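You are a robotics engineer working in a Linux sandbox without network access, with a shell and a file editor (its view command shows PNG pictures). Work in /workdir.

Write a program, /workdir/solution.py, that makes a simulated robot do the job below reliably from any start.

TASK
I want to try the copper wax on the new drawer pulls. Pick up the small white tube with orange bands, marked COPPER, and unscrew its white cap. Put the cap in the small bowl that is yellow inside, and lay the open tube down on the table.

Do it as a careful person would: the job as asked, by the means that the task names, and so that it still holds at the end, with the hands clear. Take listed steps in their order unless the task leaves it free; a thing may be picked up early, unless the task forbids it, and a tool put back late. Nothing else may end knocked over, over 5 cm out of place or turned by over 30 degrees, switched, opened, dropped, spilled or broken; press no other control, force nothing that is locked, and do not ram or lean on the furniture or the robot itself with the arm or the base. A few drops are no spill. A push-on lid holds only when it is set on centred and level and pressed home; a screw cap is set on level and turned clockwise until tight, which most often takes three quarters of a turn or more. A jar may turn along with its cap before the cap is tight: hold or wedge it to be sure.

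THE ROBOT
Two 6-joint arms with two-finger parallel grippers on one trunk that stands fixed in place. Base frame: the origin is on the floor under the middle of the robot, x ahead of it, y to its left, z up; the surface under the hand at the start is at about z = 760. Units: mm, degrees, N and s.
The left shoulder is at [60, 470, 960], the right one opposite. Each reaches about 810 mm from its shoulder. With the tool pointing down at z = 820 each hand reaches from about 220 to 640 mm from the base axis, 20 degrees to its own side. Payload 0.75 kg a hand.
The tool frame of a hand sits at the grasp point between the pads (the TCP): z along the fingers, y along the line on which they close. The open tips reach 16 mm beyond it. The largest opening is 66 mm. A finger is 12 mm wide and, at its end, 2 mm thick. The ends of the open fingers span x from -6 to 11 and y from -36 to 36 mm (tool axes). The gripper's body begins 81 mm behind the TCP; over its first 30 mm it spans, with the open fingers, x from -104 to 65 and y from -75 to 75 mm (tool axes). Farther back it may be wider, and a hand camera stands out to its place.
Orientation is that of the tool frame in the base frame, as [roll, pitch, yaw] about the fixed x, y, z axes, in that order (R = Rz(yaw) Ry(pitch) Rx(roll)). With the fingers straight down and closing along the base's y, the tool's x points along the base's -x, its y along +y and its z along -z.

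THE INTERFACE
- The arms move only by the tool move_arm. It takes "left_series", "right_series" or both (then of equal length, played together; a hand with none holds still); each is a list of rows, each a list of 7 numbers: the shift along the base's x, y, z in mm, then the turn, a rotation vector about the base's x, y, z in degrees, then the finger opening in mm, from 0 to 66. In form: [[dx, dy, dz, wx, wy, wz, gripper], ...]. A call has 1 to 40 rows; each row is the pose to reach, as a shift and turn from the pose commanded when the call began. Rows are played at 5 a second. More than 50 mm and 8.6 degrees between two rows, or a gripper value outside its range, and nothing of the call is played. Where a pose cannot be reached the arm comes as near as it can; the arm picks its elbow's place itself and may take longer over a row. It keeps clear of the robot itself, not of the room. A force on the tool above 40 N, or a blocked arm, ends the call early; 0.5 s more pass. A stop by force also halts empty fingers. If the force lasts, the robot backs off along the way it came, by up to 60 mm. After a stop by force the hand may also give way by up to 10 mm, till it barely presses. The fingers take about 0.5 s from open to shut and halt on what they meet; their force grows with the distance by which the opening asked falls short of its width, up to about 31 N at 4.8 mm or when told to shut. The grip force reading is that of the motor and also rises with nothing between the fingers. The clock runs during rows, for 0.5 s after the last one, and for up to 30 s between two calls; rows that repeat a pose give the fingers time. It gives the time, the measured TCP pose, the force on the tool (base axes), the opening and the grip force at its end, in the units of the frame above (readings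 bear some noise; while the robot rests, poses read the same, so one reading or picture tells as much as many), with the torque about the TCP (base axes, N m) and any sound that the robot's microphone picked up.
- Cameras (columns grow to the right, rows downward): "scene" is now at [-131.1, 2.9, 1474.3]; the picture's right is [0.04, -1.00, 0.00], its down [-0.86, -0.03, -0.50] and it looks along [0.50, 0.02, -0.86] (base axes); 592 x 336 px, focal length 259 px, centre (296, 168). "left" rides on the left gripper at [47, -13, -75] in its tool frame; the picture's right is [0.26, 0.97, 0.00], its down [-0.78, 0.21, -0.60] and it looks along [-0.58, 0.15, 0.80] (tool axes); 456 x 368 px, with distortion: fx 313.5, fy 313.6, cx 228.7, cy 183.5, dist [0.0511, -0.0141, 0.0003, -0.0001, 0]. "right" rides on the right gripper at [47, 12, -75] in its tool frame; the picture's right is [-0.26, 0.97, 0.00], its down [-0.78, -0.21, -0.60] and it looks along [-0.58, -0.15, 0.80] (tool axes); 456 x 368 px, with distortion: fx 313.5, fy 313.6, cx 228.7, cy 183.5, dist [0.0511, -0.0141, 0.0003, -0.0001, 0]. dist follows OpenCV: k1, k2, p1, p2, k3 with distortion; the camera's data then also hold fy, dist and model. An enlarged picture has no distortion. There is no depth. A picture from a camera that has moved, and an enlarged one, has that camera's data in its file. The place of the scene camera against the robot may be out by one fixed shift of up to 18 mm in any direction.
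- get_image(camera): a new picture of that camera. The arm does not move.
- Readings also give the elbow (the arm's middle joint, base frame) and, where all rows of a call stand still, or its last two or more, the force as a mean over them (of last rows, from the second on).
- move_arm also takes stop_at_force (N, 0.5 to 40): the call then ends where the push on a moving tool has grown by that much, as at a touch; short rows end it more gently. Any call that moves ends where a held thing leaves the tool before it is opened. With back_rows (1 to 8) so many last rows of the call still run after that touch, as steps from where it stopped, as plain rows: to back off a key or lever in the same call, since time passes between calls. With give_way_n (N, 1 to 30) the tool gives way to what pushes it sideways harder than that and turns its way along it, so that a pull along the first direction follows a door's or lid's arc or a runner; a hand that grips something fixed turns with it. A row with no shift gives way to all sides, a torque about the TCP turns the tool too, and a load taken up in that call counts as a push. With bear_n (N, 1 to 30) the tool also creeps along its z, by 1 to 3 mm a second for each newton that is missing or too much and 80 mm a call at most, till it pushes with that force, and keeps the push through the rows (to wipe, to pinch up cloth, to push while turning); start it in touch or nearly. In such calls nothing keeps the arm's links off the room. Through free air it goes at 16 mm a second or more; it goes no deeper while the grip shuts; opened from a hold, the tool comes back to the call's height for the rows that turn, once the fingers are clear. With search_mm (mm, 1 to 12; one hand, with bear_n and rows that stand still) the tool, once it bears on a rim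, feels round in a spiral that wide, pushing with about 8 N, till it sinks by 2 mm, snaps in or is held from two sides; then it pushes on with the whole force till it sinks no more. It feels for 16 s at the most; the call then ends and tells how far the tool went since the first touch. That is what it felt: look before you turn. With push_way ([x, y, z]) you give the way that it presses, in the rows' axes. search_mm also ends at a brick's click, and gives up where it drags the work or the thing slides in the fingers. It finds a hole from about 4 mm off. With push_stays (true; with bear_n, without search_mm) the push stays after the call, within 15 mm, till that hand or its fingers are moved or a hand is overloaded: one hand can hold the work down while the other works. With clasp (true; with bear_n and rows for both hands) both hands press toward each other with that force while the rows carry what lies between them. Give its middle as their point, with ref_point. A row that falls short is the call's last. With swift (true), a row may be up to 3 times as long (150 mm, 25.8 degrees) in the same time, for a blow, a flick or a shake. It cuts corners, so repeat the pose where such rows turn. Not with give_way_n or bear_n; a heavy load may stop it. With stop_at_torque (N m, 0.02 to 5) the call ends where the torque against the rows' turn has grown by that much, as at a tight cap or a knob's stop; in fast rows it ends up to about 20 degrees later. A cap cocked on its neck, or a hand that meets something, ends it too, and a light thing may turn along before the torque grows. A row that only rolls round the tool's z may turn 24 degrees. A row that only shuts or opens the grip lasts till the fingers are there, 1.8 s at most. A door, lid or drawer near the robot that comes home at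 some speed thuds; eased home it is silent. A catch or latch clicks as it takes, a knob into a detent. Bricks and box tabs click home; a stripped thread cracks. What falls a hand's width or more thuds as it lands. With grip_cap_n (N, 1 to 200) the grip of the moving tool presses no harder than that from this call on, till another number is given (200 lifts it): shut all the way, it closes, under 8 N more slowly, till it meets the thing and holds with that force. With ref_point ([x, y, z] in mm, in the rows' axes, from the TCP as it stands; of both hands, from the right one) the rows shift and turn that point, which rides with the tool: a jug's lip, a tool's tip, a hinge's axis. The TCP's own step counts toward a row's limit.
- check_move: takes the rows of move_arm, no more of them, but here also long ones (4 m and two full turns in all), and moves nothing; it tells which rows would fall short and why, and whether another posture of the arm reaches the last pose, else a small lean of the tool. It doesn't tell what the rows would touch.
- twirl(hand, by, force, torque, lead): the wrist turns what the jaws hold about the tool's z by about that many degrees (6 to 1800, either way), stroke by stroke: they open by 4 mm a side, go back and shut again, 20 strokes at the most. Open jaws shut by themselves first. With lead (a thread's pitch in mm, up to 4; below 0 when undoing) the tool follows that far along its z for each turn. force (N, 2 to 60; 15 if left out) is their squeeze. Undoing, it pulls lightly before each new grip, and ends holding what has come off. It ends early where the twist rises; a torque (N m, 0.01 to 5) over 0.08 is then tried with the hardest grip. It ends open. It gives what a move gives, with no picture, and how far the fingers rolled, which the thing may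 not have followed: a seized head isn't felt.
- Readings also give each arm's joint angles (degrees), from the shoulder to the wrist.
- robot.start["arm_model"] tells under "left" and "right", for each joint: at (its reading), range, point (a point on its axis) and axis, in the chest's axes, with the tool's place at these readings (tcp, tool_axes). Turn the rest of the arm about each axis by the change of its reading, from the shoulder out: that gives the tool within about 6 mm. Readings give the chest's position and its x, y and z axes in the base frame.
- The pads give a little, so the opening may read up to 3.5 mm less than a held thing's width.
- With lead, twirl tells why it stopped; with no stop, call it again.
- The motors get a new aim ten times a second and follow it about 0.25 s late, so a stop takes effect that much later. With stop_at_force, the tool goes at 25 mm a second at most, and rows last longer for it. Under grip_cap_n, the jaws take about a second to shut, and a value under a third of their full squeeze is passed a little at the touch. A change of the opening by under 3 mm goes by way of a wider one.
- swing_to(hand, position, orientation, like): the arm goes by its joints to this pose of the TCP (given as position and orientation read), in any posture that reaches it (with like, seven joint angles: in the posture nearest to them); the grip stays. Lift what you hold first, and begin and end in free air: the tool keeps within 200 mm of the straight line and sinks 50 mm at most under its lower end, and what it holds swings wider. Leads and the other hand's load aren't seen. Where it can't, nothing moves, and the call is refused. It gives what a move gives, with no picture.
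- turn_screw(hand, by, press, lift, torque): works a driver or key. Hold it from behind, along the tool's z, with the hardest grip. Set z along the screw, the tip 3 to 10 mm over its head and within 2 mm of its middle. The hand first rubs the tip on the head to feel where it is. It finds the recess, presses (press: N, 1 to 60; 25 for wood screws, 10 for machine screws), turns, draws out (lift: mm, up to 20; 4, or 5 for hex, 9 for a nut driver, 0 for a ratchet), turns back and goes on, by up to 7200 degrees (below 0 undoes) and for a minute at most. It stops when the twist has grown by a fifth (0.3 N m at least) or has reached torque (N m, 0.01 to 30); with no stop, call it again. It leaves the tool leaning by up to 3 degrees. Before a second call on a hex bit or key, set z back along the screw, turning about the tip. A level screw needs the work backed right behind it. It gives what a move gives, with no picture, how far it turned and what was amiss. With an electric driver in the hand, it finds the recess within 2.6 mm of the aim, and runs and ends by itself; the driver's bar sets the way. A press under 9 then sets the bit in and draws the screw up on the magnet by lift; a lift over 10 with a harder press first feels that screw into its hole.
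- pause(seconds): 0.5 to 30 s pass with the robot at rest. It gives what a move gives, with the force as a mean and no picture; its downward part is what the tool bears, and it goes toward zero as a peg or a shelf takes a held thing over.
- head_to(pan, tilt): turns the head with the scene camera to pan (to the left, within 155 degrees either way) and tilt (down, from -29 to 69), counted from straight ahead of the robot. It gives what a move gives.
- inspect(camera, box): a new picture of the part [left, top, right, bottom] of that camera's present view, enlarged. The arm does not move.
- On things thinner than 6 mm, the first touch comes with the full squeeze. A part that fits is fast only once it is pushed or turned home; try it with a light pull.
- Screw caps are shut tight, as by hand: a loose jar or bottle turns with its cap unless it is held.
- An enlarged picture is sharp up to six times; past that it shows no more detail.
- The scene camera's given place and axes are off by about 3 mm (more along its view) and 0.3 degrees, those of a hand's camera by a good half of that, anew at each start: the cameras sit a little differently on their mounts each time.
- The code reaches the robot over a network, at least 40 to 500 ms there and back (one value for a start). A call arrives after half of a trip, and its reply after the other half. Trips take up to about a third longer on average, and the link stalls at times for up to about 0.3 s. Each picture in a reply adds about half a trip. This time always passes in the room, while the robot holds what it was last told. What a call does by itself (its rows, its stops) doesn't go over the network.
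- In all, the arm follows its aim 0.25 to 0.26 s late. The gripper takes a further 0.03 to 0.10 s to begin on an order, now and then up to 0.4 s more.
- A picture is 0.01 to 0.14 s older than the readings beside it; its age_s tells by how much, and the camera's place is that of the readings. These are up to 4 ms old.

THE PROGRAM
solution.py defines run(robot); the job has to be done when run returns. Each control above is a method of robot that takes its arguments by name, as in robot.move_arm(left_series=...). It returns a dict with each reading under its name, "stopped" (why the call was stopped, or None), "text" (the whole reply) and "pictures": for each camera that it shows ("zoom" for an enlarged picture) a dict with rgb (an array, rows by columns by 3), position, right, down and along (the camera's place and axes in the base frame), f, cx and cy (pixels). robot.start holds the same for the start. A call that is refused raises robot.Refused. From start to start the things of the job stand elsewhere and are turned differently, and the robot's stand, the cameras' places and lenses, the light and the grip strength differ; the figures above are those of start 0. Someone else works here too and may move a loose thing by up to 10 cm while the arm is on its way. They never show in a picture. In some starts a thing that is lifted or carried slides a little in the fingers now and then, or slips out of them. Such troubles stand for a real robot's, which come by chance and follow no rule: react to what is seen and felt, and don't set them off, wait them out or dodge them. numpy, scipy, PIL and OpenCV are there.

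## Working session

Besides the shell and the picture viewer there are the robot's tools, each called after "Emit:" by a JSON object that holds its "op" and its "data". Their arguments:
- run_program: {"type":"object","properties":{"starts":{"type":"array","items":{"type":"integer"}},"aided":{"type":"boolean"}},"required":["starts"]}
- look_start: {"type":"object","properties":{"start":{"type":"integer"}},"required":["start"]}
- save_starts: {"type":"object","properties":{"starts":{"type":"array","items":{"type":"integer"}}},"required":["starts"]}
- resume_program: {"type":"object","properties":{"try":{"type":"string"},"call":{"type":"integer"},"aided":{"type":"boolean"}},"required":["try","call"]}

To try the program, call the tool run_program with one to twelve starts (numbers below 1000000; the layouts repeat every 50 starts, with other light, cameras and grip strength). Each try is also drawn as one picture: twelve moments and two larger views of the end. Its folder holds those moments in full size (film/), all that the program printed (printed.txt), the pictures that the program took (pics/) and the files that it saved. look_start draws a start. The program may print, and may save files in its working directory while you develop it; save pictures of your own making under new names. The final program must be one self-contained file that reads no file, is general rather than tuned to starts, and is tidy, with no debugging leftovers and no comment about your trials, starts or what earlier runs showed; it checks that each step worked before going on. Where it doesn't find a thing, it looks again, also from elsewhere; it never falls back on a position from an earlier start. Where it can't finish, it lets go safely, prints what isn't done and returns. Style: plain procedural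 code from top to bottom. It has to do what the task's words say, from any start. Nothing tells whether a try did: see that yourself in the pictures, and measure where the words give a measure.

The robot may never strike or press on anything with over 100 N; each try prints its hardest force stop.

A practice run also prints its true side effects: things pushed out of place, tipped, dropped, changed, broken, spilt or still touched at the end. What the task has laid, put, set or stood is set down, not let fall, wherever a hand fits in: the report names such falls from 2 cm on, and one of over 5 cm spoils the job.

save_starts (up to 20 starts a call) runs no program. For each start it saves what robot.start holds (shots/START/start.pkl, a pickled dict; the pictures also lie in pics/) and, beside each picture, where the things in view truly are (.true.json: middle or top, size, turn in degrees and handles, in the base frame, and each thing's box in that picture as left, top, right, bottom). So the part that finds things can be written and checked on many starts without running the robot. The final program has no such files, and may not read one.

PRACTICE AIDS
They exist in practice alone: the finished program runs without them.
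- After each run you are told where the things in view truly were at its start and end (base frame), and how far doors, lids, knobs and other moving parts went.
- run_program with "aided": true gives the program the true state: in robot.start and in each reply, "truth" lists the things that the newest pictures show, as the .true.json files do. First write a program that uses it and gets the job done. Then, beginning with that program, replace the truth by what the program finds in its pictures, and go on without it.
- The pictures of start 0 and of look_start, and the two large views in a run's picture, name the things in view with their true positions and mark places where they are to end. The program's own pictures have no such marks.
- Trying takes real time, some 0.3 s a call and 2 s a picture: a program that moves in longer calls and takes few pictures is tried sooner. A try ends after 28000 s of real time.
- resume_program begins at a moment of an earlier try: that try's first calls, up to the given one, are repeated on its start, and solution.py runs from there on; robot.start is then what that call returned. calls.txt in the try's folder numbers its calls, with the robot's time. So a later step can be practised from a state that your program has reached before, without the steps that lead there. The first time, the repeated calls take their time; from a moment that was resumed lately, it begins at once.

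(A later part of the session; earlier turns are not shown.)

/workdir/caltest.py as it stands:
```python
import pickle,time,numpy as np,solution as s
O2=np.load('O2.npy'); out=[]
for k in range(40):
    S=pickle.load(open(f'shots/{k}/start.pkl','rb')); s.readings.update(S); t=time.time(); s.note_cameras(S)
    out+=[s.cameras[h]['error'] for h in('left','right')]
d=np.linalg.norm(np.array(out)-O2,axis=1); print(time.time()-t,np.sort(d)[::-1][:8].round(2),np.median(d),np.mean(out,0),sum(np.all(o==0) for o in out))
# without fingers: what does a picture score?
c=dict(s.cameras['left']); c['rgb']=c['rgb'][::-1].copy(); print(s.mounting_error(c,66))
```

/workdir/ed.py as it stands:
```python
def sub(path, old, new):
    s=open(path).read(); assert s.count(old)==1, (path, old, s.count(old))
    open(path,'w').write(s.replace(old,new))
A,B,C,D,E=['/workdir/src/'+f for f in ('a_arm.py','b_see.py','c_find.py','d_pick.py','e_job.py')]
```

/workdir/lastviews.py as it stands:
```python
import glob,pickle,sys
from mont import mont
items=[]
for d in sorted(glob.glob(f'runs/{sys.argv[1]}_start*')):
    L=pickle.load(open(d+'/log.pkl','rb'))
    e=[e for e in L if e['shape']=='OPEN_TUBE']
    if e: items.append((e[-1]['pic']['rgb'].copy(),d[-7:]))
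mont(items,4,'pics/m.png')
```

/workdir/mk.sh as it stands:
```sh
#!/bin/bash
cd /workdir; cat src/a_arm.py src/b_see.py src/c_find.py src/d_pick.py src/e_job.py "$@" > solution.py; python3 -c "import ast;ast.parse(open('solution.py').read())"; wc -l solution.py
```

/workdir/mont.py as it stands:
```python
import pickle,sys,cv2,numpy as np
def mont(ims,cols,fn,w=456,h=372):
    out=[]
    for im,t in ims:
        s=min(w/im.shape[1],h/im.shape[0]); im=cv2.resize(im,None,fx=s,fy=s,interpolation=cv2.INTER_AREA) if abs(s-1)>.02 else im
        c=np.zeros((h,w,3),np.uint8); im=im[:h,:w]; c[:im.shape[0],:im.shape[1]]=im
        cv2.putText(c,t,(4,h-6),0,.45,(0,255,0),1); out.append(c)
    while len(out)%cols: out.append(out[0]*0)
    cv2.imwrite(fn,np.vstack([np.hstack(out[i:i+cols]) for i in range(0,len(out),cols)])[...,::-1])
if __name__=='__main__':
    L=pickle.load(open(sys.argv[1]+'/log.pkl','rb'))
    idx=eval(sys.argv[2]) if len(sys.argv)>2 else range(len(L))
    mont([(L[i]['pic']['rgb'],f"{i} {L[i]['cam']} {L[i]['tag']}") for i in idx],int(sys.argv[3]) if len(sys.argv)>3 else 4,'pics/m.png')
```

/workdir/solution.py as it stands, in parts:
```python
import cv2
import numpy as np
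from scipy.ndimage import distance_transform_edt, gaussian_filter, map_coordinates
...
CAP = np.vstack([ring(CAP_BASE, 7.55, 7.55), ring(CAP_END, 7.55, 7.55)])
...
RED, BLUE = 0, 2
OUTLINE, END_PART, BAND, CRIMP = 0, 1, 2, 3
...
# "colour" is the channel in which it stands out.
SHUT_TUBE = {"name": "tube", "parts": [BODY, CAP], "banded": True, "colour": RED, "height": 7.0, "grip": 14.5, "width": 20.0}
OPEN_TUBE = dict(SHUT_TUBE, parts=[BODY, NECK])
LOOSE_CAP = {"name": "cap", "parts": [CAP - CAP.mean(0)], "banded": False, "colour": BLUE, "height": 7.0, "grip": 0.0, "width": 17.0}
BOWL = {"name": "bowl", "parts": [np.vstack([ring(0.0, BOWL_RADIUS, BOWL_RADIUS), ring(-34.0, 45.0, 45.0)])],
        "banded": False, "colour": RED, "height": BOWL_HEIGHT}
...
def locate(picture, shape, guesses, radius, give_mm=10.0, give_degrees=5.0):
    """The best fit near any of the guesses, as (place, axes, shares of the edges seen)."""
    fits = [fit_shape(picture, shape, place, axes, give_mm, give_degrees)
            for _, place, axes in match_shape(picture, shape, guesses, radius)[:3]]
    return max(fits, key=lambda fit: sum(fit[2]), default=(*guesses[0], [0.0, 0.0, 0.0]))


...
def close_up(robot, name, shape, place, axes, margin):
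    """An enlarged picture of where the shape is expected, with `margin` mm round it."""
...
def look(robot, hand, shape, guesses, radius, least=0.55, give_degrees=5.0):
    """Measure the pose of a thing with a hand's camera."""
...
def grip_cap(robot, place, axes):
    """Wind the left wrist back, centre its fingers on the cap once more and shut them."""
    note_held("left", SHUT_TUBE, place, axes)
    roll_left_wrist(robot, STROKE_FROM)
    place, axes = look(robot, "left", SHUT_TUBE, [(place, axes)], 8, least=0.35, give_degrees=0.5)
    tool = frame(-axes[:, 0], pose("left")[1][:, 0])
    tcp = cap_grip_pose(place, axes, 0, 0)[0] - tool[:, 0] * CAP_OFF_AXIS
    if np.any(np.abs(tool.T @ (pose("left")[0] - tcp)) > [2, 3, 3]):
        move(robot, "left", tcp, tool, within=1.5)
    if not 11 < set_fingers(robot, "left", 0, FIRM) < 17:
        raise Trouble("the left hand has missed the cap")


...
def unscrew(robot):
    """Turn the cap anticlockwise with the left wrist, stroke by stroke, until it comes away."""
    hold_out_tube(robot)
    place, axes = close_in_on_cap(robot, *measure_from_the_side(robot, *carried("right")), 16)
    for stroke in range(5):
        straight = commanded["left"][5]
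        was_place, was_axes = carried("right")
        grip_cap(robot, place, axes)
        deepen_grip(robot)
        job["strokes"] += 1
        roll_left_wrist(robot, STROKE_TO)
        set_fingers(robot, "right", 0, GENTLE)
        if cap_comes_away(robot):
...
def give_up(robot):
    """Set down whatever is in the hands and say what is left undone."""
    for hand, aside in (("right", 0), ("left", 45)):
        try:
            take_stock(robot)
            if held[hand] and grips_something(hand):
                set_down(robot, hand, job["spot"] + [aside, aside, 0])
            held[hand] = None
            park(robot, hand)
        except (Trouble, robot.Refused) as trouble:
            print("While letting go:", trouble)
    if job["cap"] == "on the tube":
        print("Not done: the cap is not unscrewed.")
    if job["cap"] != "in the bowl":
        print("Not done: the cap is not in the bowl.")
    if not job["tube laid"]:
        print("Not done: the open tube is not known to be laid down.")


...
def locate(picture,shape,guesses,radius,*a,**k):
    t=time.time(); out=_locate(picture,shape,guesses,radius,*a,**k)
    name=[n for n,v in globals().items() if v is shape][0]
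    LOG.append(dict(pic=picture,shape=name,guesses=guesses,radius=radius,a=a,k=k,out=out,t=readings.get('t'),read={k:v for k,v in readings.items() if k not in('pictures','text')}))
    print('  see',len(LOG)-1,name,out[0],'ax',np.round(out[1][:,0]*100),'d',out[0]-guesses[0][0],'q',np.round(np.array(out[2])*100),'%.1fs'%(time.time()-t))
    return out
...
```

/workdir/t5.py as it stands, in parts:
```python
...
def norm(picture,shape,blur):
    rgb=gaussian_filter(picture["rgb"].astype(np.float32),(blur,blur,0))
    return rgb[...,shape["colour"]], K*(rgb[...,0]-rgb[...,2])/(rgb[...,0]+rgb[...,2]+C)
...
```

Emit:
{"op": "run_program", "data": {"starts": [53,57,62,68,76,81,84,89,114,120,123,137]}}

```text
start 53: the program ran to its end; ended at 220 s after 118 calls; force stops 0; side effects: none; picture: runs/036_start53/film.png
truly, at the start (base frame, mm): copper wax tube middle [412.0, -23.0, 767.0], turned -135.0 degrees; small bowl middle [372.0, 120.0, 783.0], turned 101.0 degrees; tube cap middle [385.0, 3.0, 772.0], turned -135.0 degrees; pull sleeve middle [627.0, 82.0, 770.0]; wrapped cup pull middle [630.0, 93.0, 772.0], turned -110.0 degrees; cup pull middle [620.0, 218.0, 771.0], turned 10.0 degrees; empty sleeve middle [560.0, -278.0, 761.0]; pull sleeve middle [620.0, -93.0, 770.0]; wrapped cup pull middle [622.0, -104.0, 772.0], turned 100.0 degrees
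truly, at the end (base frame, mm): copper wax tube middle [420.0, -55.0, 767.0], turned -148.0 degrees; small bowl middle [372.0, 120.0, 783.0], turned 101.0 degrees; tube cap middle [368.0, 119.0, 774.0], turned -54.0 degrees; empty sleeve middle [560.0, -278.0, 761.0]; cross screwdriver middle [600.0, -600.0, 775.0], turned -80.0 degrees; cup pull middle [620.0, 218.0, 771.0], turned 10.0 degrees
Done: the cap is in the bowl and the open tube lies on the table. x1

start 57: the program ran to its end; ended at 393 s after 227 calls; force stops 0; side effects: none; picture: runs/036_start57/film.png
truly, at the start (base frame, mm): copper wax tube middle [462.0, -23.0, 767.0], turned -135.0 degrees; small bowl middle [478.0, 282.0, 783.0], turned 119.0 degrees; empty sleeve middle [610.0, -278.0, 761.0]; tube cap middle [435.0, 3.0, 772.0], turned -135.0 degrees; wrapped cup pull middle [672.0, -104.0, 772.0], turned 100.0 degrees; pull sleeve middle [670.0, -93.0, 770.0]; pull sleeve middle [783.0, -250.0, 770.0]; wrapped cup pull middle [794.0, -246.0, 772.0], turned -165.0 degrees; machine screw middle [747.0, -431.0, 763.0], turned -20.0 degrees; cup pull middle [669.0, 218.0, 771.0], turned 10.0 degrees
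truly, at the end (base frame, mm): copper wax tube middle [421.0, -64.0, 767.0], turned -140.0 degrees; small bowl middle [478.0, 282.0, 783.0], turned 119.0 degrees; tube cap middle [479.0, 281.0, 774.0], turned 1.0 degrees; empty sleeve middle [610.0, -278.0, 761.0]
Trouble: the right hand was stopped: stopped in row 11 (right hand): the held thing left the tool x1
Trouble: the right hand was stopped: stopped in row 9 (right hand): the held thing left the tool x1
Done: the cap is in the bowl and the open tube lies on the table. x1

start 62: the program ran to its end; ended at 285 s after 142 calls; force stops 0; side effects: none; picture: runs/036_start62/film.png
truly, at the start (base frame, mm): copper wax tube middle [412.0, 27.0, 767.0], turned -135.0 degrees; small bowl middle [458.0, 248.0, 783.0], turned -27.0 degrees; tube cap middle [385.0, 53.0, 772.0], turned -135.0 degrees; cup pull middle [619.0, 268.0, 771.0], turned 10.0 degrees; wrapped cup pull middle [630.0, 143.0, 772.0], turned -110.0 degrees; pull sleeve middle [627.0, 132.0, 770.0]; empty sleeve middle [560.0, -228.0, 761.0]; pull sleeve middle [620.0, -43.0, 770.0]; wrapped cup pull middle [622.0, -54.0, 772.0], turned 100.0 degrees
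truly, at the end (base frame, mm): copper wax tube middle [426.0, -63.0, 767.0], turned -150.0 degrees; small bowl middle [458.0, 248.0, 783.0], turned -27.0 degrees; tube cap middle [457.0, 250.0, 774.0], turned -32.0 degrees; empty sleeve middle [560.0, -228.0, 761.0]; cross screwdriver middle [600.0, -550.0, 775.0], turned -80.0 degrees; cup pull middle [619.0, 268.0, 771.0], turned 10.0 degrees
Done: the cap is in the bowl and the open tube lies on the table. x1

start 68: the program ran to its end; ended at 253 s after 149 calls; force stops 0; side effects: none; picture: runs/036_start68/film.png
truly, at the start (base frame, mm): copper wax tube middle [462.0, -23.0, 767.0], turned -135.0 degrees; small bowl middle [454.0, 208.0, 783.0], turned -106.0 degrees; tube cap middle [435.0, 3.0, 772.0], turned -135.0 degrees; empty sleeve middle [610.0, -278.0, 761.0]; pull sleeve middle [670.0, -93.0, 770.0]; wrapped cup pull middle [672.0, -104.0, 772.0], turned 100.0 degrees; pull sleeve middle [677.0, 82.0, 770.0]; wrapped cup pull middle [680.0, 93.0, 772.0], turned -110.0 degrees; cup pull middle [670.0, 218.0, 771.0], turned 10.0 degrees
truly, at the end (base frame, mm): copper wax tube middle [419.0, -60.0, 767.0], turned -137.0 degrees; small bowl middle [454.0, 208.0, 783.0], turned -106.0 degrees; tube cap middle [452.0, 212.0, 774.0], turned -27.0 degrees; empty sleeve middle [610.0, -278.0, 761.0]
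Done: the cap is in the bowl and the open tube lies on the table. x1

start 76: the program ran to its end; ended at 404 s after 227 calls; force stops 0; side effects: none; picture: runs/036_start76/film.png
truly, at the start (base frame, mm): copper wax tube middle [412.0, -23.0, 767.0], turned -135.0 degrees; small bowl middle [453.0, 121.0, 783.0], turned 178.0 degrees; tube cap middle [385.0, 3.0, 772.0], turned -135.0 degrees; empty sleeve middle [560.0, -278.0, 761.0]; pull sleeve middle [620.0, -93.0, 770.0]; wrapped cup pull middle [622.0, -104.0, 772.0], turned 100.0 degrees; pull sleeve middle [627.0, 82.0, 770.0]; wrapped cup pull middle [630.0, 93.0, 772.0], turned -110.0 degrees; pull sleeve middle [732.0, -250.0, 770.0]; wrapped cup pull middle [743.0, -247.0, 772.0], turned -165.0 degrees
truly, at the end (base frame, mm): copper wax tube middle [423.0, -70.0, 767.0], turned -138.0 degrees; small bowl middle [478.0, 168.0, 783.0], turned 178.0 degrees; tube cap middle [477.0, 169.0, 774.0], turned 0.0 degrees; empty sleeve middle [560.0, -278.0, 761.0]; cross screwdriver middle [600.0, -600.0, 775.0], turned -80.0 degrees; cup pull middle [620.0, 218.0, 771.0], turned 10.0 degrees
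Trouble: the tube is not in the right hand x1
Trouble: the right hand was stopped: stopped in row 9 (right hand): the held thing left the tool x1
Trouble: the left hand does not see the bowl where it should be x1
Done: the cap is in the bowl and the open tube lies on the table. x1

start 81: the program ran to its end; ended at 247 s after 163 calls; force stops 0; side effects: none; picture: runs/036_start81/film.png
truly, at the start (base frame, mm): copper wax tube middle [512.0, -73.0, 767.0], turned -135.0 degrees; small bowl middle [411.0, 221.0, 783.0], turned 66.0 degrees; tube cap middle [485.0, -47.0, 772.0], turned -135.0 degrees; cup pull middle [720.0, 168.0, 771.0], turned 10.0 degrees; wrapped cup pull middle [730.0, 43.0, 772.0], turned -110.0 degrees; pull sleeve middle [727.0, 32.0, 770.0]
truly, at the end (base frame, mm): copper wax tube middle [422.0, -60.0, 767.0], turned -140.0 degrees; small bowl middle [411.0, 221.0, 783.0], turned 66.0 degrees; tube cap middle [412.0, 219.0, 774.0], turned 2.0 degrees; empty sleeve middle [660.0, -328.0, 761.0]
Done: the cap is in the bowl and the open tube lies on the table. x1

start 84: the program ran to its end; ended at 243 s after 140 calls; force stops 0; side effects: none; picture: runs/036_start84/film.png
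truly, at the start (base frame, mm): copper wax tube middle [512.0, -23.0, 767.0], turned -135.0 degrees; small bowl middle [436.0, 200.0, 783.0], turned 103.0 degrees; empty sleeve middle [660.0, -278.0, 761.0]
truly, at the end (base frame, mm): copper wax tube middle [420.0, -65.0, 767.0], turned -144.0 degrees; small bowl middle [436.0, 200.0, 783.0], turned 103.0 degrees; tube cap middle [434.0, 198.0, 774.0], turned -25.0 degrees; empty sleeve middle [660.0, -278.0, 761.0]
Done: the cap is in the bowl and the open tube lies on the table. x1

start 89: the program ran to its end; ended at 246 s after 155 calls; force stops 0; side effects: none; picture: runs/036_start89/film.png
truly, at the start (base frame, mm): copper wax tube middle [462.0, -23.0, 767.0], turned -135.0 degrees; small bowl middle [413.0, 222.0, 783.0], turned 15.0 degrees; empty sleeve middle [610.0, -278.0, 761.0]; pull sleeve middle [670.0, -93.0, 770.0]; wrapped cup pull middle [672.0, -104.0, 772.0], turned 100.0 degrees; cup pull middle [670.0, 218.0, 771.0], turned 10.0 degrees; wrapped cup pull middle [680.0, 93.0, 772.0], turned -110.0 degrees; pull sleeve middle [677.0, 82.0, 770.0]
truly, at the end (base frame, mm): copper wax tube middle [424.0, -63.0, 767.0], turned -147.0 degrees; small bowl middle [413.0, 222.0, 783.0], turned 15.0 degrees; tube cap middle [414.0, 224.0, 774.0], turned -29.0 degrees; empty sleeve middle [610.0, -278.0, 761.0]
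Done: the cap is in the bowl and the open tube lies on the table. x1

start 114: the program ran to its end; ended at 193 s after 125 calls; force stops 0; side effects: none; picture: runs/036_start114/film.png
truly, at the start (base frame, mm): copper wax tube middle [412.0, -23.0, 767.0], turned -135.0 degrees; small bowl middle [335.0, 258.0, 783.0], turned -66.0 degrees; tube cap middle [385.0, 3.0, 772.0], turned -135.0 degrees; empty sleeve middle [560.0, -278.0, 761.0]; pull sleeve middle [620.0, -93.0, 770.0]; wrapped cup pull middle [622.0, -104.0, 772.0], turned 100.0 degrees; pull sleeve middle [627.0, 82.0, 770.0]; wrapped cup pull middle [630.0, 93.0, 772.0], turned -110.0 degrees; cup pull middle [620.0, 218.0, 771.0], turned 10.0 degrees; pull sleeve middle [732.0, -250.0, 770.0]; wrapped cup pull middle [743.0, -247.0, 772.0], turned -165.0 degrees
truly, at the end (base frame, mm): copper wax tube middle [427.0, -59.0, 767.0], turned -143.0 degrees; small bowl middle [335.0, 258.0, 783.0], turned -66.0 degrees; tube cap middle [329.0, 257.0, 774.0], turned -32.0 degrees; empty sleeve middle [560.0, -278.0, 761.0]; cross screwdriver middle [600.0, -600.0, 775.0], turned -80.0 degrees; cup pull middle [620.0, 218.0, 771.0], turned 10.0 degrees
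Done: the cap is in the bowl and the open tube lies on the table. x1

start 120: the program ran to its end; ended at 250 s after 152 calls; force stops 0; side effects: none; picture: runs/036_start120/film.png
truly, at the start (base frame, mm): copper wax tube middle [462.0, -23.0, 767.0], turned -135.0 degrees; small bowl middle [521.0, 245.0, 783.0], turned -150.0 degrees; tube cap middle [435.0, 3.0, 772.0], turned -135.0 degrees; empty sleeve middle [610.0, -278.0, 761.0]; pull sleeve middle [670.0, -93.0, 770.0]; wrapped cup pull middle [672.0, -104.0, 772.0], turned 100.0 degrees
truly, at the end (base frame, mm): copper wax tube middle [420.0, -61.0, 767.0], turned -138.0 degrees; small bowl middle [521.0, 245.0, 783.0], turned -150.0 degrees; tube cap middle [518.0, 248.0, 774.0], turned 2.0 degrees; empty sleeve middle [610.0, -278.0, 761.0]
Done: the cap is in the bowl and the open tube lies on the table. x1

start 123: the program ran to its end; ended at 202 s after 129 calls; force stops 0; side effects: none; picture: runs/036_start123/film.png
truly, at the start (base frame, mm): copper wax tube middle [462.0, -73.0, 767.0], turned -135.0 degrees; small bowl middle [397.0, 243.0, 783.0], turned 115.0 degrees; empty sleeve middle [610.0, -328.0, 761.0]; wrapped cup pull middle [672.0, -154.0, 772.0], turned 100.0 degrees; pull sleeve middle [669.0, -143.0, 770.0]; pull sleeve middle [677.0, 32.0, 770.0]; wrapped cup pull middle [680.0, 43.0, 772.0], turned -110.0 degrees; cup pull middle [670.0, 168.0, 771.0], turned 10.0 degrees; pull sleeve middle [782.0, -300.0, 770.0]; wrapped cup pull middle [793.0, -297.0, 772.0], turned -165.0 degrees; machine screw middle [747.0, -481.0, 763.0], turned -20.0 degrees; machine screw middle [748.0, -514.0, 763.0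], turned 8.0 degrees; machine screw middle [760.0, -497.0, 763.0], turned -6.0 degrees
truly, at the end (base frame, mm): copper wax tube middle [422.0, -57.0, 767.0], turned -154.0 degrees; small bowl middle [397.0, 243.0, 783.0], turned 115.0 degrees; tube cap middle [398.0, 243.0, 774.0], turned -36.0 degrees; empty sleeve middle [610.0, -328.0, 761.0]
Done: the cap is in the bowl and the open tube lies on the table. x1

start 137: the program ran to its end; ended at 256 s after 159 calls; force stops 0; side effects: none; picture: runs/036_start137/film.png
truly, at the start (base frame, mm): copper wax tube middle [462.0, -23.0, 767.0], turned -135.0 degrees; small bowl middle [459.0, 223.0, 783.0], turned 112.0 degrees; tube cap middle [435.0, 3.0, 772.0], turned -135.0 degrees; empty sleeve middle [610.0, -278.0, 761.0]; pull sleeve middle [670.0, -93.0, 770.0]; wrapped cup pull middle [672.0, -104.0, 772.0], turned 100.0 degrees; pull sleeve middle [677.0, 82.0, 770.0]; wrapped cup pull middle [680.0, 93.0, 772.0], turned -110.0 degrees
truly, at the end (base frame, mm): copper wax tube middle [427.0, -56.0, 767.0], turned -147.0 degrees; small bowl middle [459.0, 223.0, 783.0], turned 112.0 degrees; tube cap middle [460.0, 224.0, 774.0], turned -28.0 degrees; empty sleeve middle [610.0, -278.0, 761.0]
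Done: the cap is in the bowl and the open tube lies on the table. x1
```

```bash
cd /workdir; for d in runs/036_*; do echo "== $d $(grep CAPAT $d/trace.txt | cut -c9- | tr '\n' ' ') $(grep SPOT $d/trace.txt | cut -c9- | tr '\n' ' ')"; done; grep -n -B12 "Trouble" runs/036_start76/trace.txt | cut -c1-150; grep -n  "STOCK" runs/036_start57/trace.txt; grep -l "'left': 'cap', 'right': None" runs/0[23]*/trace.txt; python3 lastviews.py 036
```

```text
== runs/036_start114  [ 1.4 -0.5 10.8] [48. 89. 44.]  [ 1.8 -0.2 10.6] [28. 91. 55.]  [] [] 
== runs/036_start120  [ 0.6 -0.1 10.4] [44. 90. 53.]  [0.8 1.2 8.9] [55. 87. 44.]  [] [] [] [] 
== runs/036_start123  [ 2.4 -0.6 11.3] [53. 95. 58.]  [ 0.7 -0.1 10.6] [61. 98. 63.]  [] [] 
== runs/036_start137  [1.5 0.6 8.7] [36. 91. 45.]  [ 0.8 -1.9 10.1] [23. 85. 58.]  [] [] [] [] 
== runs/036_start53  [ 2.1  0.1 10.9] [40. 87. 47.]  [ 0.5  0.5 10.1] [37. 89. 49.]  [] [] 
== runs/036_start57  [ 1.6 -0.4 10.6] [44. 97. 58.]  [ 1.4 -1.4 10.7] [45. 95. 57.]  [] [] [] [] 
== runs/036_start62  [ 2.   1.6 10. ] [32. 93. 55.]  [ 2.2  1.8 10.9] [35. 95. 92.]  [] [] [] [] 
== runs/036_start68  [ 1.3  0.5 11.4] [35. 84. 57.]  [ 1.5 -0.3 10.4] [32. 95. 74.]  [] [] [] [] 
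== runs/036_start76  [ 1.7  0.5 10.1] [43. 90. 60.]  [-0.2  1.1  9.2] [43. 93. 50.]  [] [4.7] [] [14.   6.2] 
== runs/036_start81  [ 1.5  0.1 10.2] [73. 95. 42.]  [ 1.2 -0.1 10.8] [75. 95. 24.]  [] [] [] [] 
== runs/036_start84  [ 0.5 -1.1 10.1] [60. 89. 59.]  [ 2.8 -1.   7.6] [69. 89. 61.]  [] [] [] [] 
== runs/036_start89  [ 1.6  0.5 10.8] [ 70. 100.  63.]  [-0.2  1.  10.3] [70. 98. 66.]  [] [] [] [] 
11-    plan_grip ('right', 0.5, (0, 12, 0))
12-t=29 right [395.  -2. 825.] err [-0.5 -2.3  1.3] [0.  0.1 0.1] F [9.7, 12.6, 0.5] open 35.8 0.0 calls 2
13-  see 3 SHUT_TUBE [407.6 -16.  770.7] ax [-64.  75.  17.] d [ 1.2 -1.5 -0.2] q [100. 100.  89.] 1.9s
14-t=33 right [399.  -6. 798.] err [ 0.2 -0.4  0.7] [-0.3  0.2 -0. ] F [-9.4, -12.0, -1.7] open 35.8 0.1 calls 2
15-  see 4 SHUT_TUBE [408.8 -17.2 770.3] ax [-64.  75.  17.] d [ 1.1 -1.2 -0.4] q [100. 100.  97.] 5.3s
16-t=37 right [402. -10. 782.] err [0.9 0.  0.8] [ 0.  -0.   0.1] F [-9.6, -10.1, -1.1] open 35.8 0.2 calls 2
17-  see 5 SHUT_TUBE [409.6 -17.7 770.3] ax [-64.  75.  17.] d [ 0.9 -0.5 -0. ] q [100. 100. 100.] 1.2s
18-t=40 right [403. -10. 779.] err [ 0.6  0.5 -0. ] [ 0.1 -0.2  0.2] F [2.7, 3.2, 6.4] open 36.0 0.0 calls 1
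19-    set_fingers ('right', 0, 200.0, 19.0, 33.2)
20-  see 6 SHUT_TUBE [410.6 -17.8 771.5] ax [-62.  77.  15.] d [ 1.  -0.1  1.3] q [ 67. 100. 100.] 2.6s
21-    check_held True right [-11.7  -0.4   5.3] [99.8  2.4  6.3] [  0.3 -95.1  30.9]
22-t=47 right [404. -10. 850.] err [ 0.8 -1.5 -3.2] [-0.5  0.1  0.2] F [3.7, 4.3, -8.2] open 0.0 25.5 calls 1
23:Trouble: the tube is not in the right hand
--
36-    plan_grip ('right', 3.0, (0, 12, 0))
37-t=83 right [394.  11. 825.] err [1.2 0.9 3.8] [ 0.5 -0.1  0.1] F [-13.7, -14.3, -2.2] open 36.3 0.2 calls 2
38-  see 12 SHUT_TUBE [406.7  -2.9 770.7] ax [-66.  73.  17.] d [ 1.1 -1.2 -0.1] q [100. 100.  91.] 2.2s
39-t=87 right [398.   7. 798.] err [0.4 1.1 3. ] [ 0.3 -0.   0.3] F [-9.0, -8.6, -2.3] open 36.3 0.1 calls 2
40-  see 13 SHUT_TUBE [407.9  -4.6 770.5] ax [-66.  74.  17.] d [ 1.2 -1.7 -0.2] q [100. 100.  94.] 1.1s
41-t=91 right [401.   3. 782.] err [0.2 0.4 0.5] [ 0.1  0.2 -0. ] F [-11.1, -13.2, -0.6] open 36.3 0.1 calls 2
42-  see 14 SHUT_TUBE [408.6  -5.4 770.3] ax [-65.  74.  17.] d [ 0.7 -0.8 -0.2] q [100. 100. 100.] 0.9s
43-t=94 right [402.   2. 779.] err [ 0.6  0.8 -0.2] [ 0.1 -0.  -0.2] F [15.9, 19.9, 0.7] open 35.9 0.0 calls 1
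44-    set_fingers ('right', 0, 200.0, 20.0, 33.0)
45-  see 15 SHUT_TUBE [410.2  -6.1 771. ] ax [-65.  74.  17.] d [ 1.6 -0.7  0.7] q [ 58. 100. 100.] 1.1s
46-    check_held True right [-11.9  -0.1   6.3] [99.9 -0.3  4.6] [  0.  -99.8  -7.1]
47-t=100 right [399.  -3. 850.] err [-0.4 -0.8 -3.8] [0.  0.3 0. ] F [8.9, 11.6, 1.8] open 0.0 25.8 calls 1
48:Trouble: the right hand was stopped: stopped in row 9 (right hand): the held thing left the tool; the commanded pose is now the measured one
--
154-    check_held True right [-13.2  -0.    9.1] [99.8  0.5  6.6] [  3.5 -88.9 -45.7]
155-    cap_comes_away True
156-t=335 left [380. -22. 925.] err [ 1.6 -0.8  0.4] [-0.  -0.1  0. ] F [10.2, -15.8, -4.0] open 14.0 33.0 calls 1
157-  see 53 SHUT_TUBE [420.9 -59.6 853.9] ax [-33.  50.  80.] d [-0.2  0.1 -0.4] q [ 67.   0. 100.] 1.1s
158-    check_held True right [-13.4  -0.1   9.4] [99.8  0.4  6.9] [  3.4 -89.5 -44.5]
159-  capfit 54 [ 65.   0. 100.]
160-  capfit 55 [ 65.  86. 100.]
161-    check_cap off
162-    check_held True left [ 0.  -0.  11.6] [  0.   0. 100.] [ -0. 100.   0.]
163-t=340 right [ 421. -190.  870.] err [ 0.4 -0.7 -3.8] [ 0.  -0.   0.3] F [12.6, 5.6, -8.6] open 19.0 4.8 calls 1
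164-t=346 left [405. 155. 909.] err [-0.5  0.2 -1.1] [-0.1 -0.  -0.2] F [12.5, -13.1, -2.2] open 14.1 32.9 calls 1
165-  see 56 BOWL [440.7  83.3 830.7] ax [ -6.   0. 100.] d [  0.3 -39.   24.7] q [8. 0. 0.] 0.2s
166:Trouble: the left hand does not see the bowl where it should be
60:   STOCK t 114.3 on the tube {'left': None, 'right': 'tube'}
85:   STOCK t 169.8 on the tube {'left': None, 'right': 'tube'}
runs/020_start12/trace.txt
runs/033_start6/trace.txt
```

View /workdir/pics/m.png

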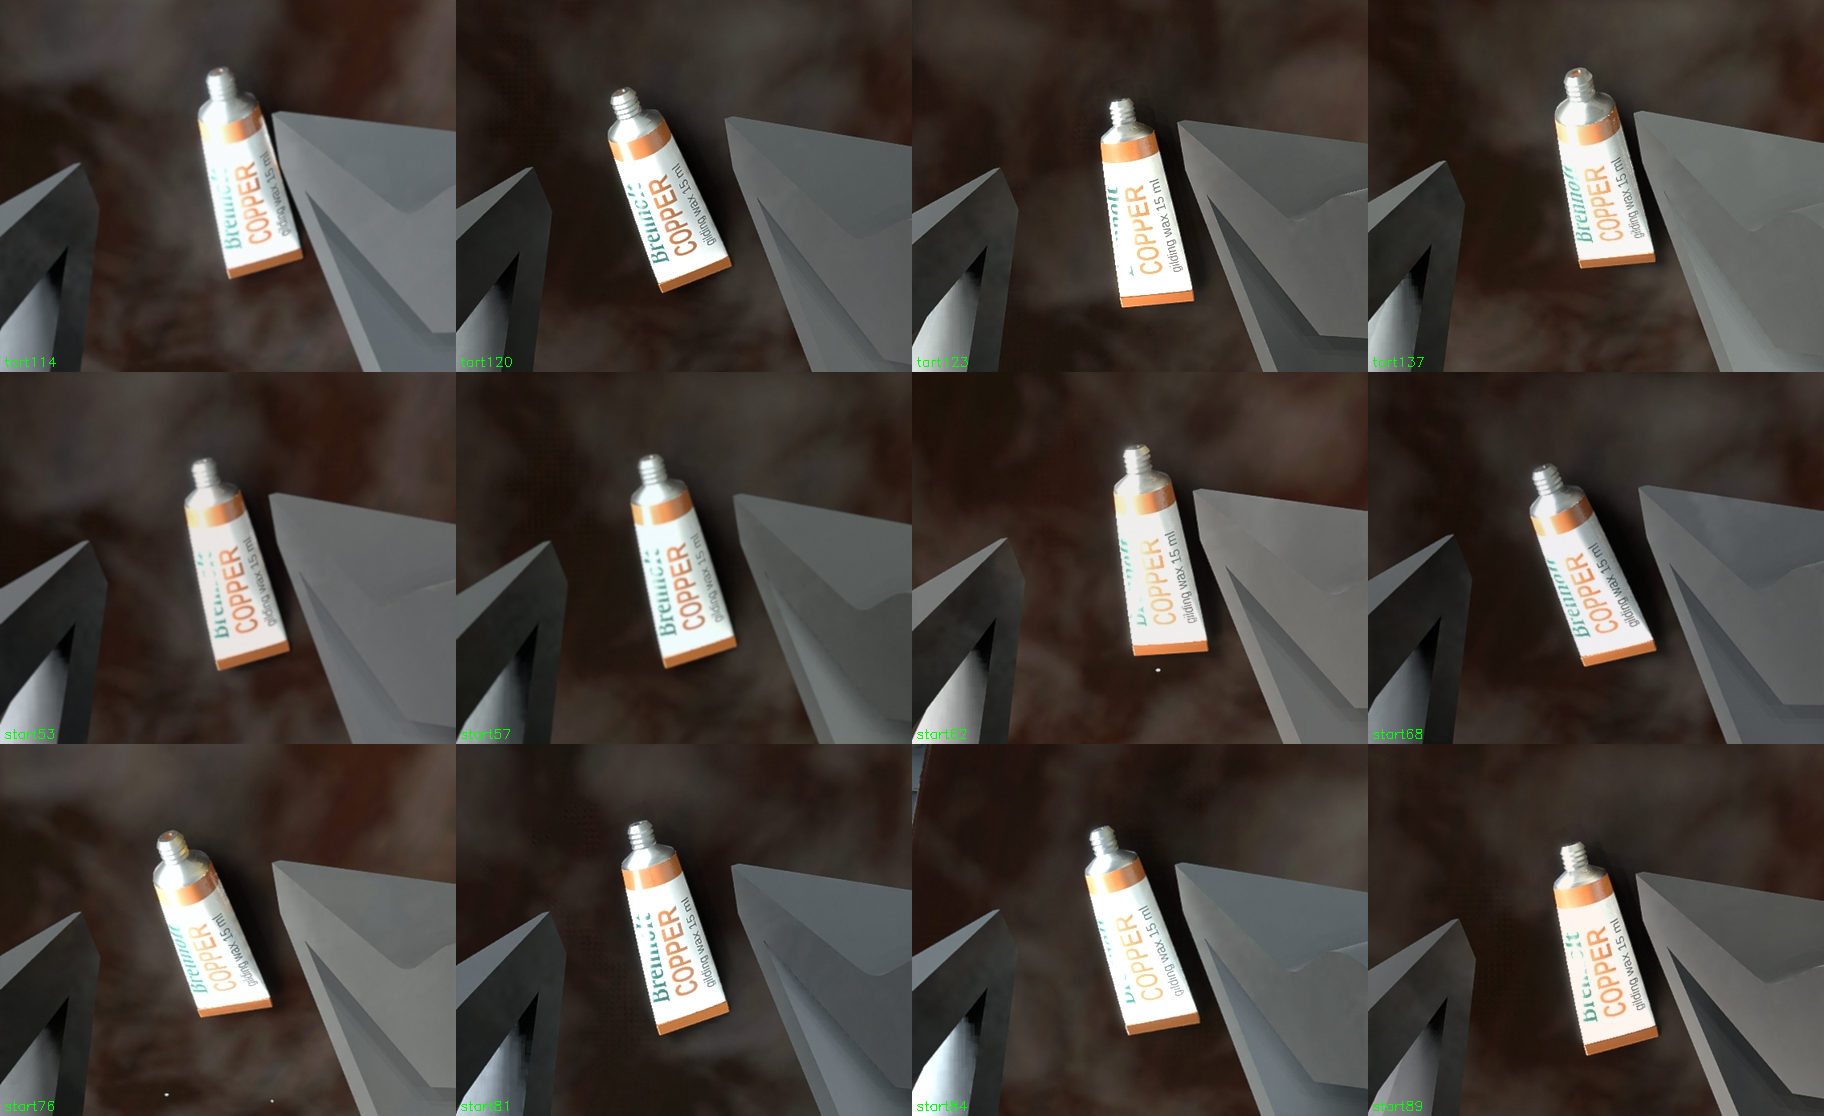

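```bash
cd /workdir && grep -n -B16 -A3 "'left': 'cap', 'right': None" runs/020_start12/trace.txt | cut -c1-170 | head -60; grep -c "the cap is not in the left" runs/0[23]*/trace.txt | grep -v ":0"
```

```text
102-  see 42 SHUT_TUBE [421.6 -46.  842.4] ax [-22.  41.  88.] d [ 0.2 -1.   2.7] q [ 92. 100.  93.] 0.3s
103-t=238 left [411. -26. 886.] err [0.4 0.5 0.7] [ 0.1  0.1 -0.3] F [-8.5, 10.7, -4.5] open 36.0 0.0 calls 2
104-  see 43 SHUT_TUBE [421.9 -46.6 843.1] ax [-22.  41.  89.] d [ 0.3 -0.6  0.7] q [99. 95. 95.] 0.2s
105-    set_fingers ('left', 0, 200.0, 14.2, 27.4)
106-Trouble: the left hand was stopped: stopped in row 8 (right hand): the held thing left the tool; the commanded pose is now the measured one
107-   STOCK t 246.5 on the tube {'left': 'tube', 'right': 'tube'}
108-    set_fingers ('right', 36, None, 36.0, 0.0)
109-t=252 right [438. -82. 895.] err [ 0.4  1.1 -4.7] [-0.4  0.4 -0.2] F [-0.5, 1.2, -8.0] open 36.0 0.0 calls 1
110-t=257 right [ 300. -400. 1000.] err [0.1 3.2 6.3] [0.7 1.7 0.9] F [11.5, 5.0, 3.5] open 36.0 0.0 calls 1
111-  see 46 TUBE_BODY [426.2 -45.9 825.8] ax [-38.  49.  78.] d [  4.7  -3.3 -18.2] q [58.  0.  0.] 0.9s
112-  see 47 TUBE_BODY [407.9 -21.1 861.1] ax [-44.  53.  72.] d [-13.6  21.5  17. ] q [83.  0.  0.] 1.4s
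113-    check_held False left [-0.9 -0.5 50. ] [   0.1   -0.3 -100. ] [-50.1 -86.5   0.2]
114-t=265 left [421. 190. 870.] err [ 3.5 -3.3 14.5] [ 0.7 -1.8  0.2] F [13.6, -9.7, -0.4] open 14.1 28.0 calls 1
115-  see 48 BOWL [431.6 245.5 824.4] ax [15.  3. 99.] d [-5.2 -9.5 19.4] q [55.  0.  0.] 0.4s
116-t=270 left [405. 276. 909.] err [ 4.1 -2.2 13.2] [ 1.3 -1.2 -0.3] F [2.2, -0.6, 1.3] open 0.0 21.9 calls 1
117-Trouble: the left hand was stopped: stopped in row 9 (left hand): the held thing left the tool; the commanded pose is now the measured one
118:   STOCK t 269.6 off {'left': 'cap', 'right': None}
119-    set_fingers ('left', 36, None, 35.9, 0.1)
120-t=276 left [408. 273. 957.] err [ 1.7 -1.3  4.1] [-0.9 -0.8  0.2] F [0.0, 0.6, -8.2] open 35.9 0.0 calls 1
121-t=278 left [ 300.  400. 1000.] err [ 2.5 -2.2  4. ] [-0.3 -1.2 -0. ] F [12.2, -5.0, 2.4] open 35.9 0.0 calls 1
runs/027_start13/trace.txt:3
runs/027_start26/trace.txt:1
runs/027_start31/trace.txt:1
runs/028_start26/trace.txt:1
runs/028_start31/trace.txt:1
runs/030_start9/trace.txt:1
```

```bash
cd /workdir && python3 - <<'EOF'
from ed import *
sub(E,'''    place, axes = look(robot, "left", SHUT_TUBE, [(place, axes)], 8, least=0.35, give_degrees=0.5)
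''','''    picture = close_up(robot, "left", SHUT_TUBE, place, axes, 6)
    seen_place, seen_axes, shares = locate(picture, SHUT_TUBE, [(place, axes)], 8, give_degrees=0.5)
    if shares[END_PART] > 0.7:
        place, axes = seen_place, seen_axes
''')
EOF
./mk.sh; python3 - <<'EOF'
import ast,re,collections
src=open('/workdir/solution.py').read(); t=ast.parse(src)
loads=collections.Counter(n.id for n in ast.walk(t) if isinstance(n,ast.Name) and isinstance(n.ctx,ast.Load))
for n in t.body:
    names=[]
    if isinstance(n,(ast.FunctionDef,ast.ClassDef)): names=[n.name]
    elif isinstance(n,ast.Assign): names=[x.id for tt in n.targets for x in ast.walk(tt) if isinstance(x,ast.Name)]
    elif isinstance(n,(ast.Import,ast.ImportFrom)): names=[a.asname or a.name for a in n.names]
    for x in names:
        if not loads[x]: print('unused global',x)
    if isinstance(n,ast.FunctionDef):
        l={x.id for x in ast.walk(n) if isinstance(x,ast.Name) and isinstance(x.ctx,ast.Load)}
        s={x.id for x in ast.walk(n) if isinstance(x,ast.Name) and isinstance(x.ctx,ast.Store)}|{a.arg for a in n.args.args}
        if s-l-{'_'}: print(n.name,'unused',s-l-{'_'})
print(max(map(len,src.split('\n'))),[i+1 for i,l in enumerate(src.split('\n')) if len(l)>128])
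print(re.findall(r'.*print\(.*',src)); print(re.findall(r'.*#.*',src))
EOF
```

```text
1125 solution.py
unscrew unused {'stroke'}
unused global run
133 [233, 539]
['                print("Looking on:", trouble)', '            print("While letting go:", trouble)', '        print("Not done: the cap is not unscrewed.")', '        print("Not done: the cap is not in the bowl.")', '        print("Not done: the open tube is not known to be laid down.")', '            print("Done: the cap is in the bowl and the open tube lies on the table.")', '            print("Trouble:", trouble)']
['# The arms: shoulders, link lengths and joint limits.', '# In the tool frame: the z of the fingertips and the x of the middle of their pads.', '# ---------------------------------------------------------------- geometry', '# ---------------------------------------------------------------- moving', '# ---------------------------------------------------------------- shapes', '# A shape is a list of convex parts, each made of rings round its own x axis.', "# The tube's x runs from the flat crimp to the cap; its rings are the edges of the two orange bands.", '# The straight edges of a finger, each by its two ends in the tool frame, with y counted from the pad.', '# How far each kind of edge shows in brightness, and how far in orangeness.', '# "height" is that of the shape\'s origin over the table, "grip" where along x it is gripped, "width" how wide it is there;', '# "colour" is the channel in which it stands out.', '# ---------------------------------------------------------------- seeing', '# ---------------------------------------------------------------- finding things', '# ---------------------------------------------------------------- picking up and setting down', "# Points in the tool frame: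 the front of the gripper's body, its camera, and the backs of its fingers.", '# ---------------------------------------------------------------- the job', '# Squeeze in N: more than about 8 N presses wax out of the tube once its cap is loose.', "# How deep the cap is taken between the left fingers, and how far off the wrist's axis towards the middle of their pads."]
```

```bash
cd /workdir && python3 - <<'EOF'
import glob,re,numpy as np
n=0
for f in sorted(glob.glob('runs/0[23]*/trace.txt')):
    L=open(f).read().split('\n'); P=[]
    for l in L:
        if 'set_fingers' in l and ', 0,' in l: break
        m=re.match(r'\s+see \d+ (SHUT_TUBE|TUBE\w*) \[([^\]]*)\]',l)
        if m: P.append(np.array(m[2].split(),float))
    if len(P)>1:
        n+=1; d=np.linalg.norm((P[-1]-P[0])[:2])
        if d>28: print(f,P[0],P[1],P[-1],round(d))
print(n)
EOF
```

```text
111
```

```bash
cd /workdir && sed -n '233p;539p' solution.py; python3 - <<'EOF'
from ed import *
sub(E,'for stroke in range(5):','for _ in range(5):')
sub(E,'''        except (Trouble, robot.Refused) as trouble:
            print("Trouble:", trouble)''','''        except (Trouble, robot.Refused, ValueError) as trouble:
            print("Trouble:", trouble)''')
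sub(E,'''        except (Trouble, robot.Refused) as trouble:
            print("While letting go:", trouble)''','''        except (Trouble, robot.Refused, ValueError) as trouble:
            print("While letting go:", trouble)''')
sub(A,'import cv2\n','''"""Open the tube of copper wax.

The right hand picks the tube up and holds it out. The left hand unscrews the cap and sets it into the yellow bowl,
then the right hand lays the open tube on the table. Things are found by fitting their shapes to the cameras' pictures.
After a step that has failed, the robot finds out what it still holds and goes on from there.
"""
import cv2
''')
sub(B,'''LOOSE_CAP = {"name": "cap", "parts": [CAP - CAP.mean(0)], "banded": False, "colour": BLUE, "height": 7.0, "grip": 0.0, "width": 17.0}''',
'''LOOSE_CAP = {"name": "cap", "parts": [CAP - CAP.mean(0)], "banded": False, "colour": BLUE, "height": 7.0,
             "grip": 0.0, "width": 17.0}''')
sub(B,'''"colour": RED, "height": 7.0, "grip": 14.5''','''"colour": RED, "height": 7.0,
             "grip": 14.5''')
EOF

```

```text
LOOSE_CAP = {"name": "cap", "parts": [CAP - CAP.mean(0)], "banded": False, "colour": BLUE, "height": 7.0, "grip": 0.0, "width": 17.0}
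    """Views of the table, one after the other: from the head, through the cameras of the free hands, and from the head again."""
```

```bash
cd /workdir && python3 - <<'EOF'
from ed import *
sub(C,'"""Views of the table, one after the other: from the head, through the cameras of the free hands, and from the head again."""','"""Views of the table, one after the other: from the head, from the free hands, and from the head turned aside."""')
EOF
./mk.sh; python3 caltest.py; cp -r src src_037
```

```text
1133 solution.py
1.0345630645751953 [1.68 1.36 0.74 0.67 0.67 0.67 0.64 0.64] 0.3365572251208453 [ 0.03221876 -0.06774699  0.02878125] 0
[0. 0. 0.]
```

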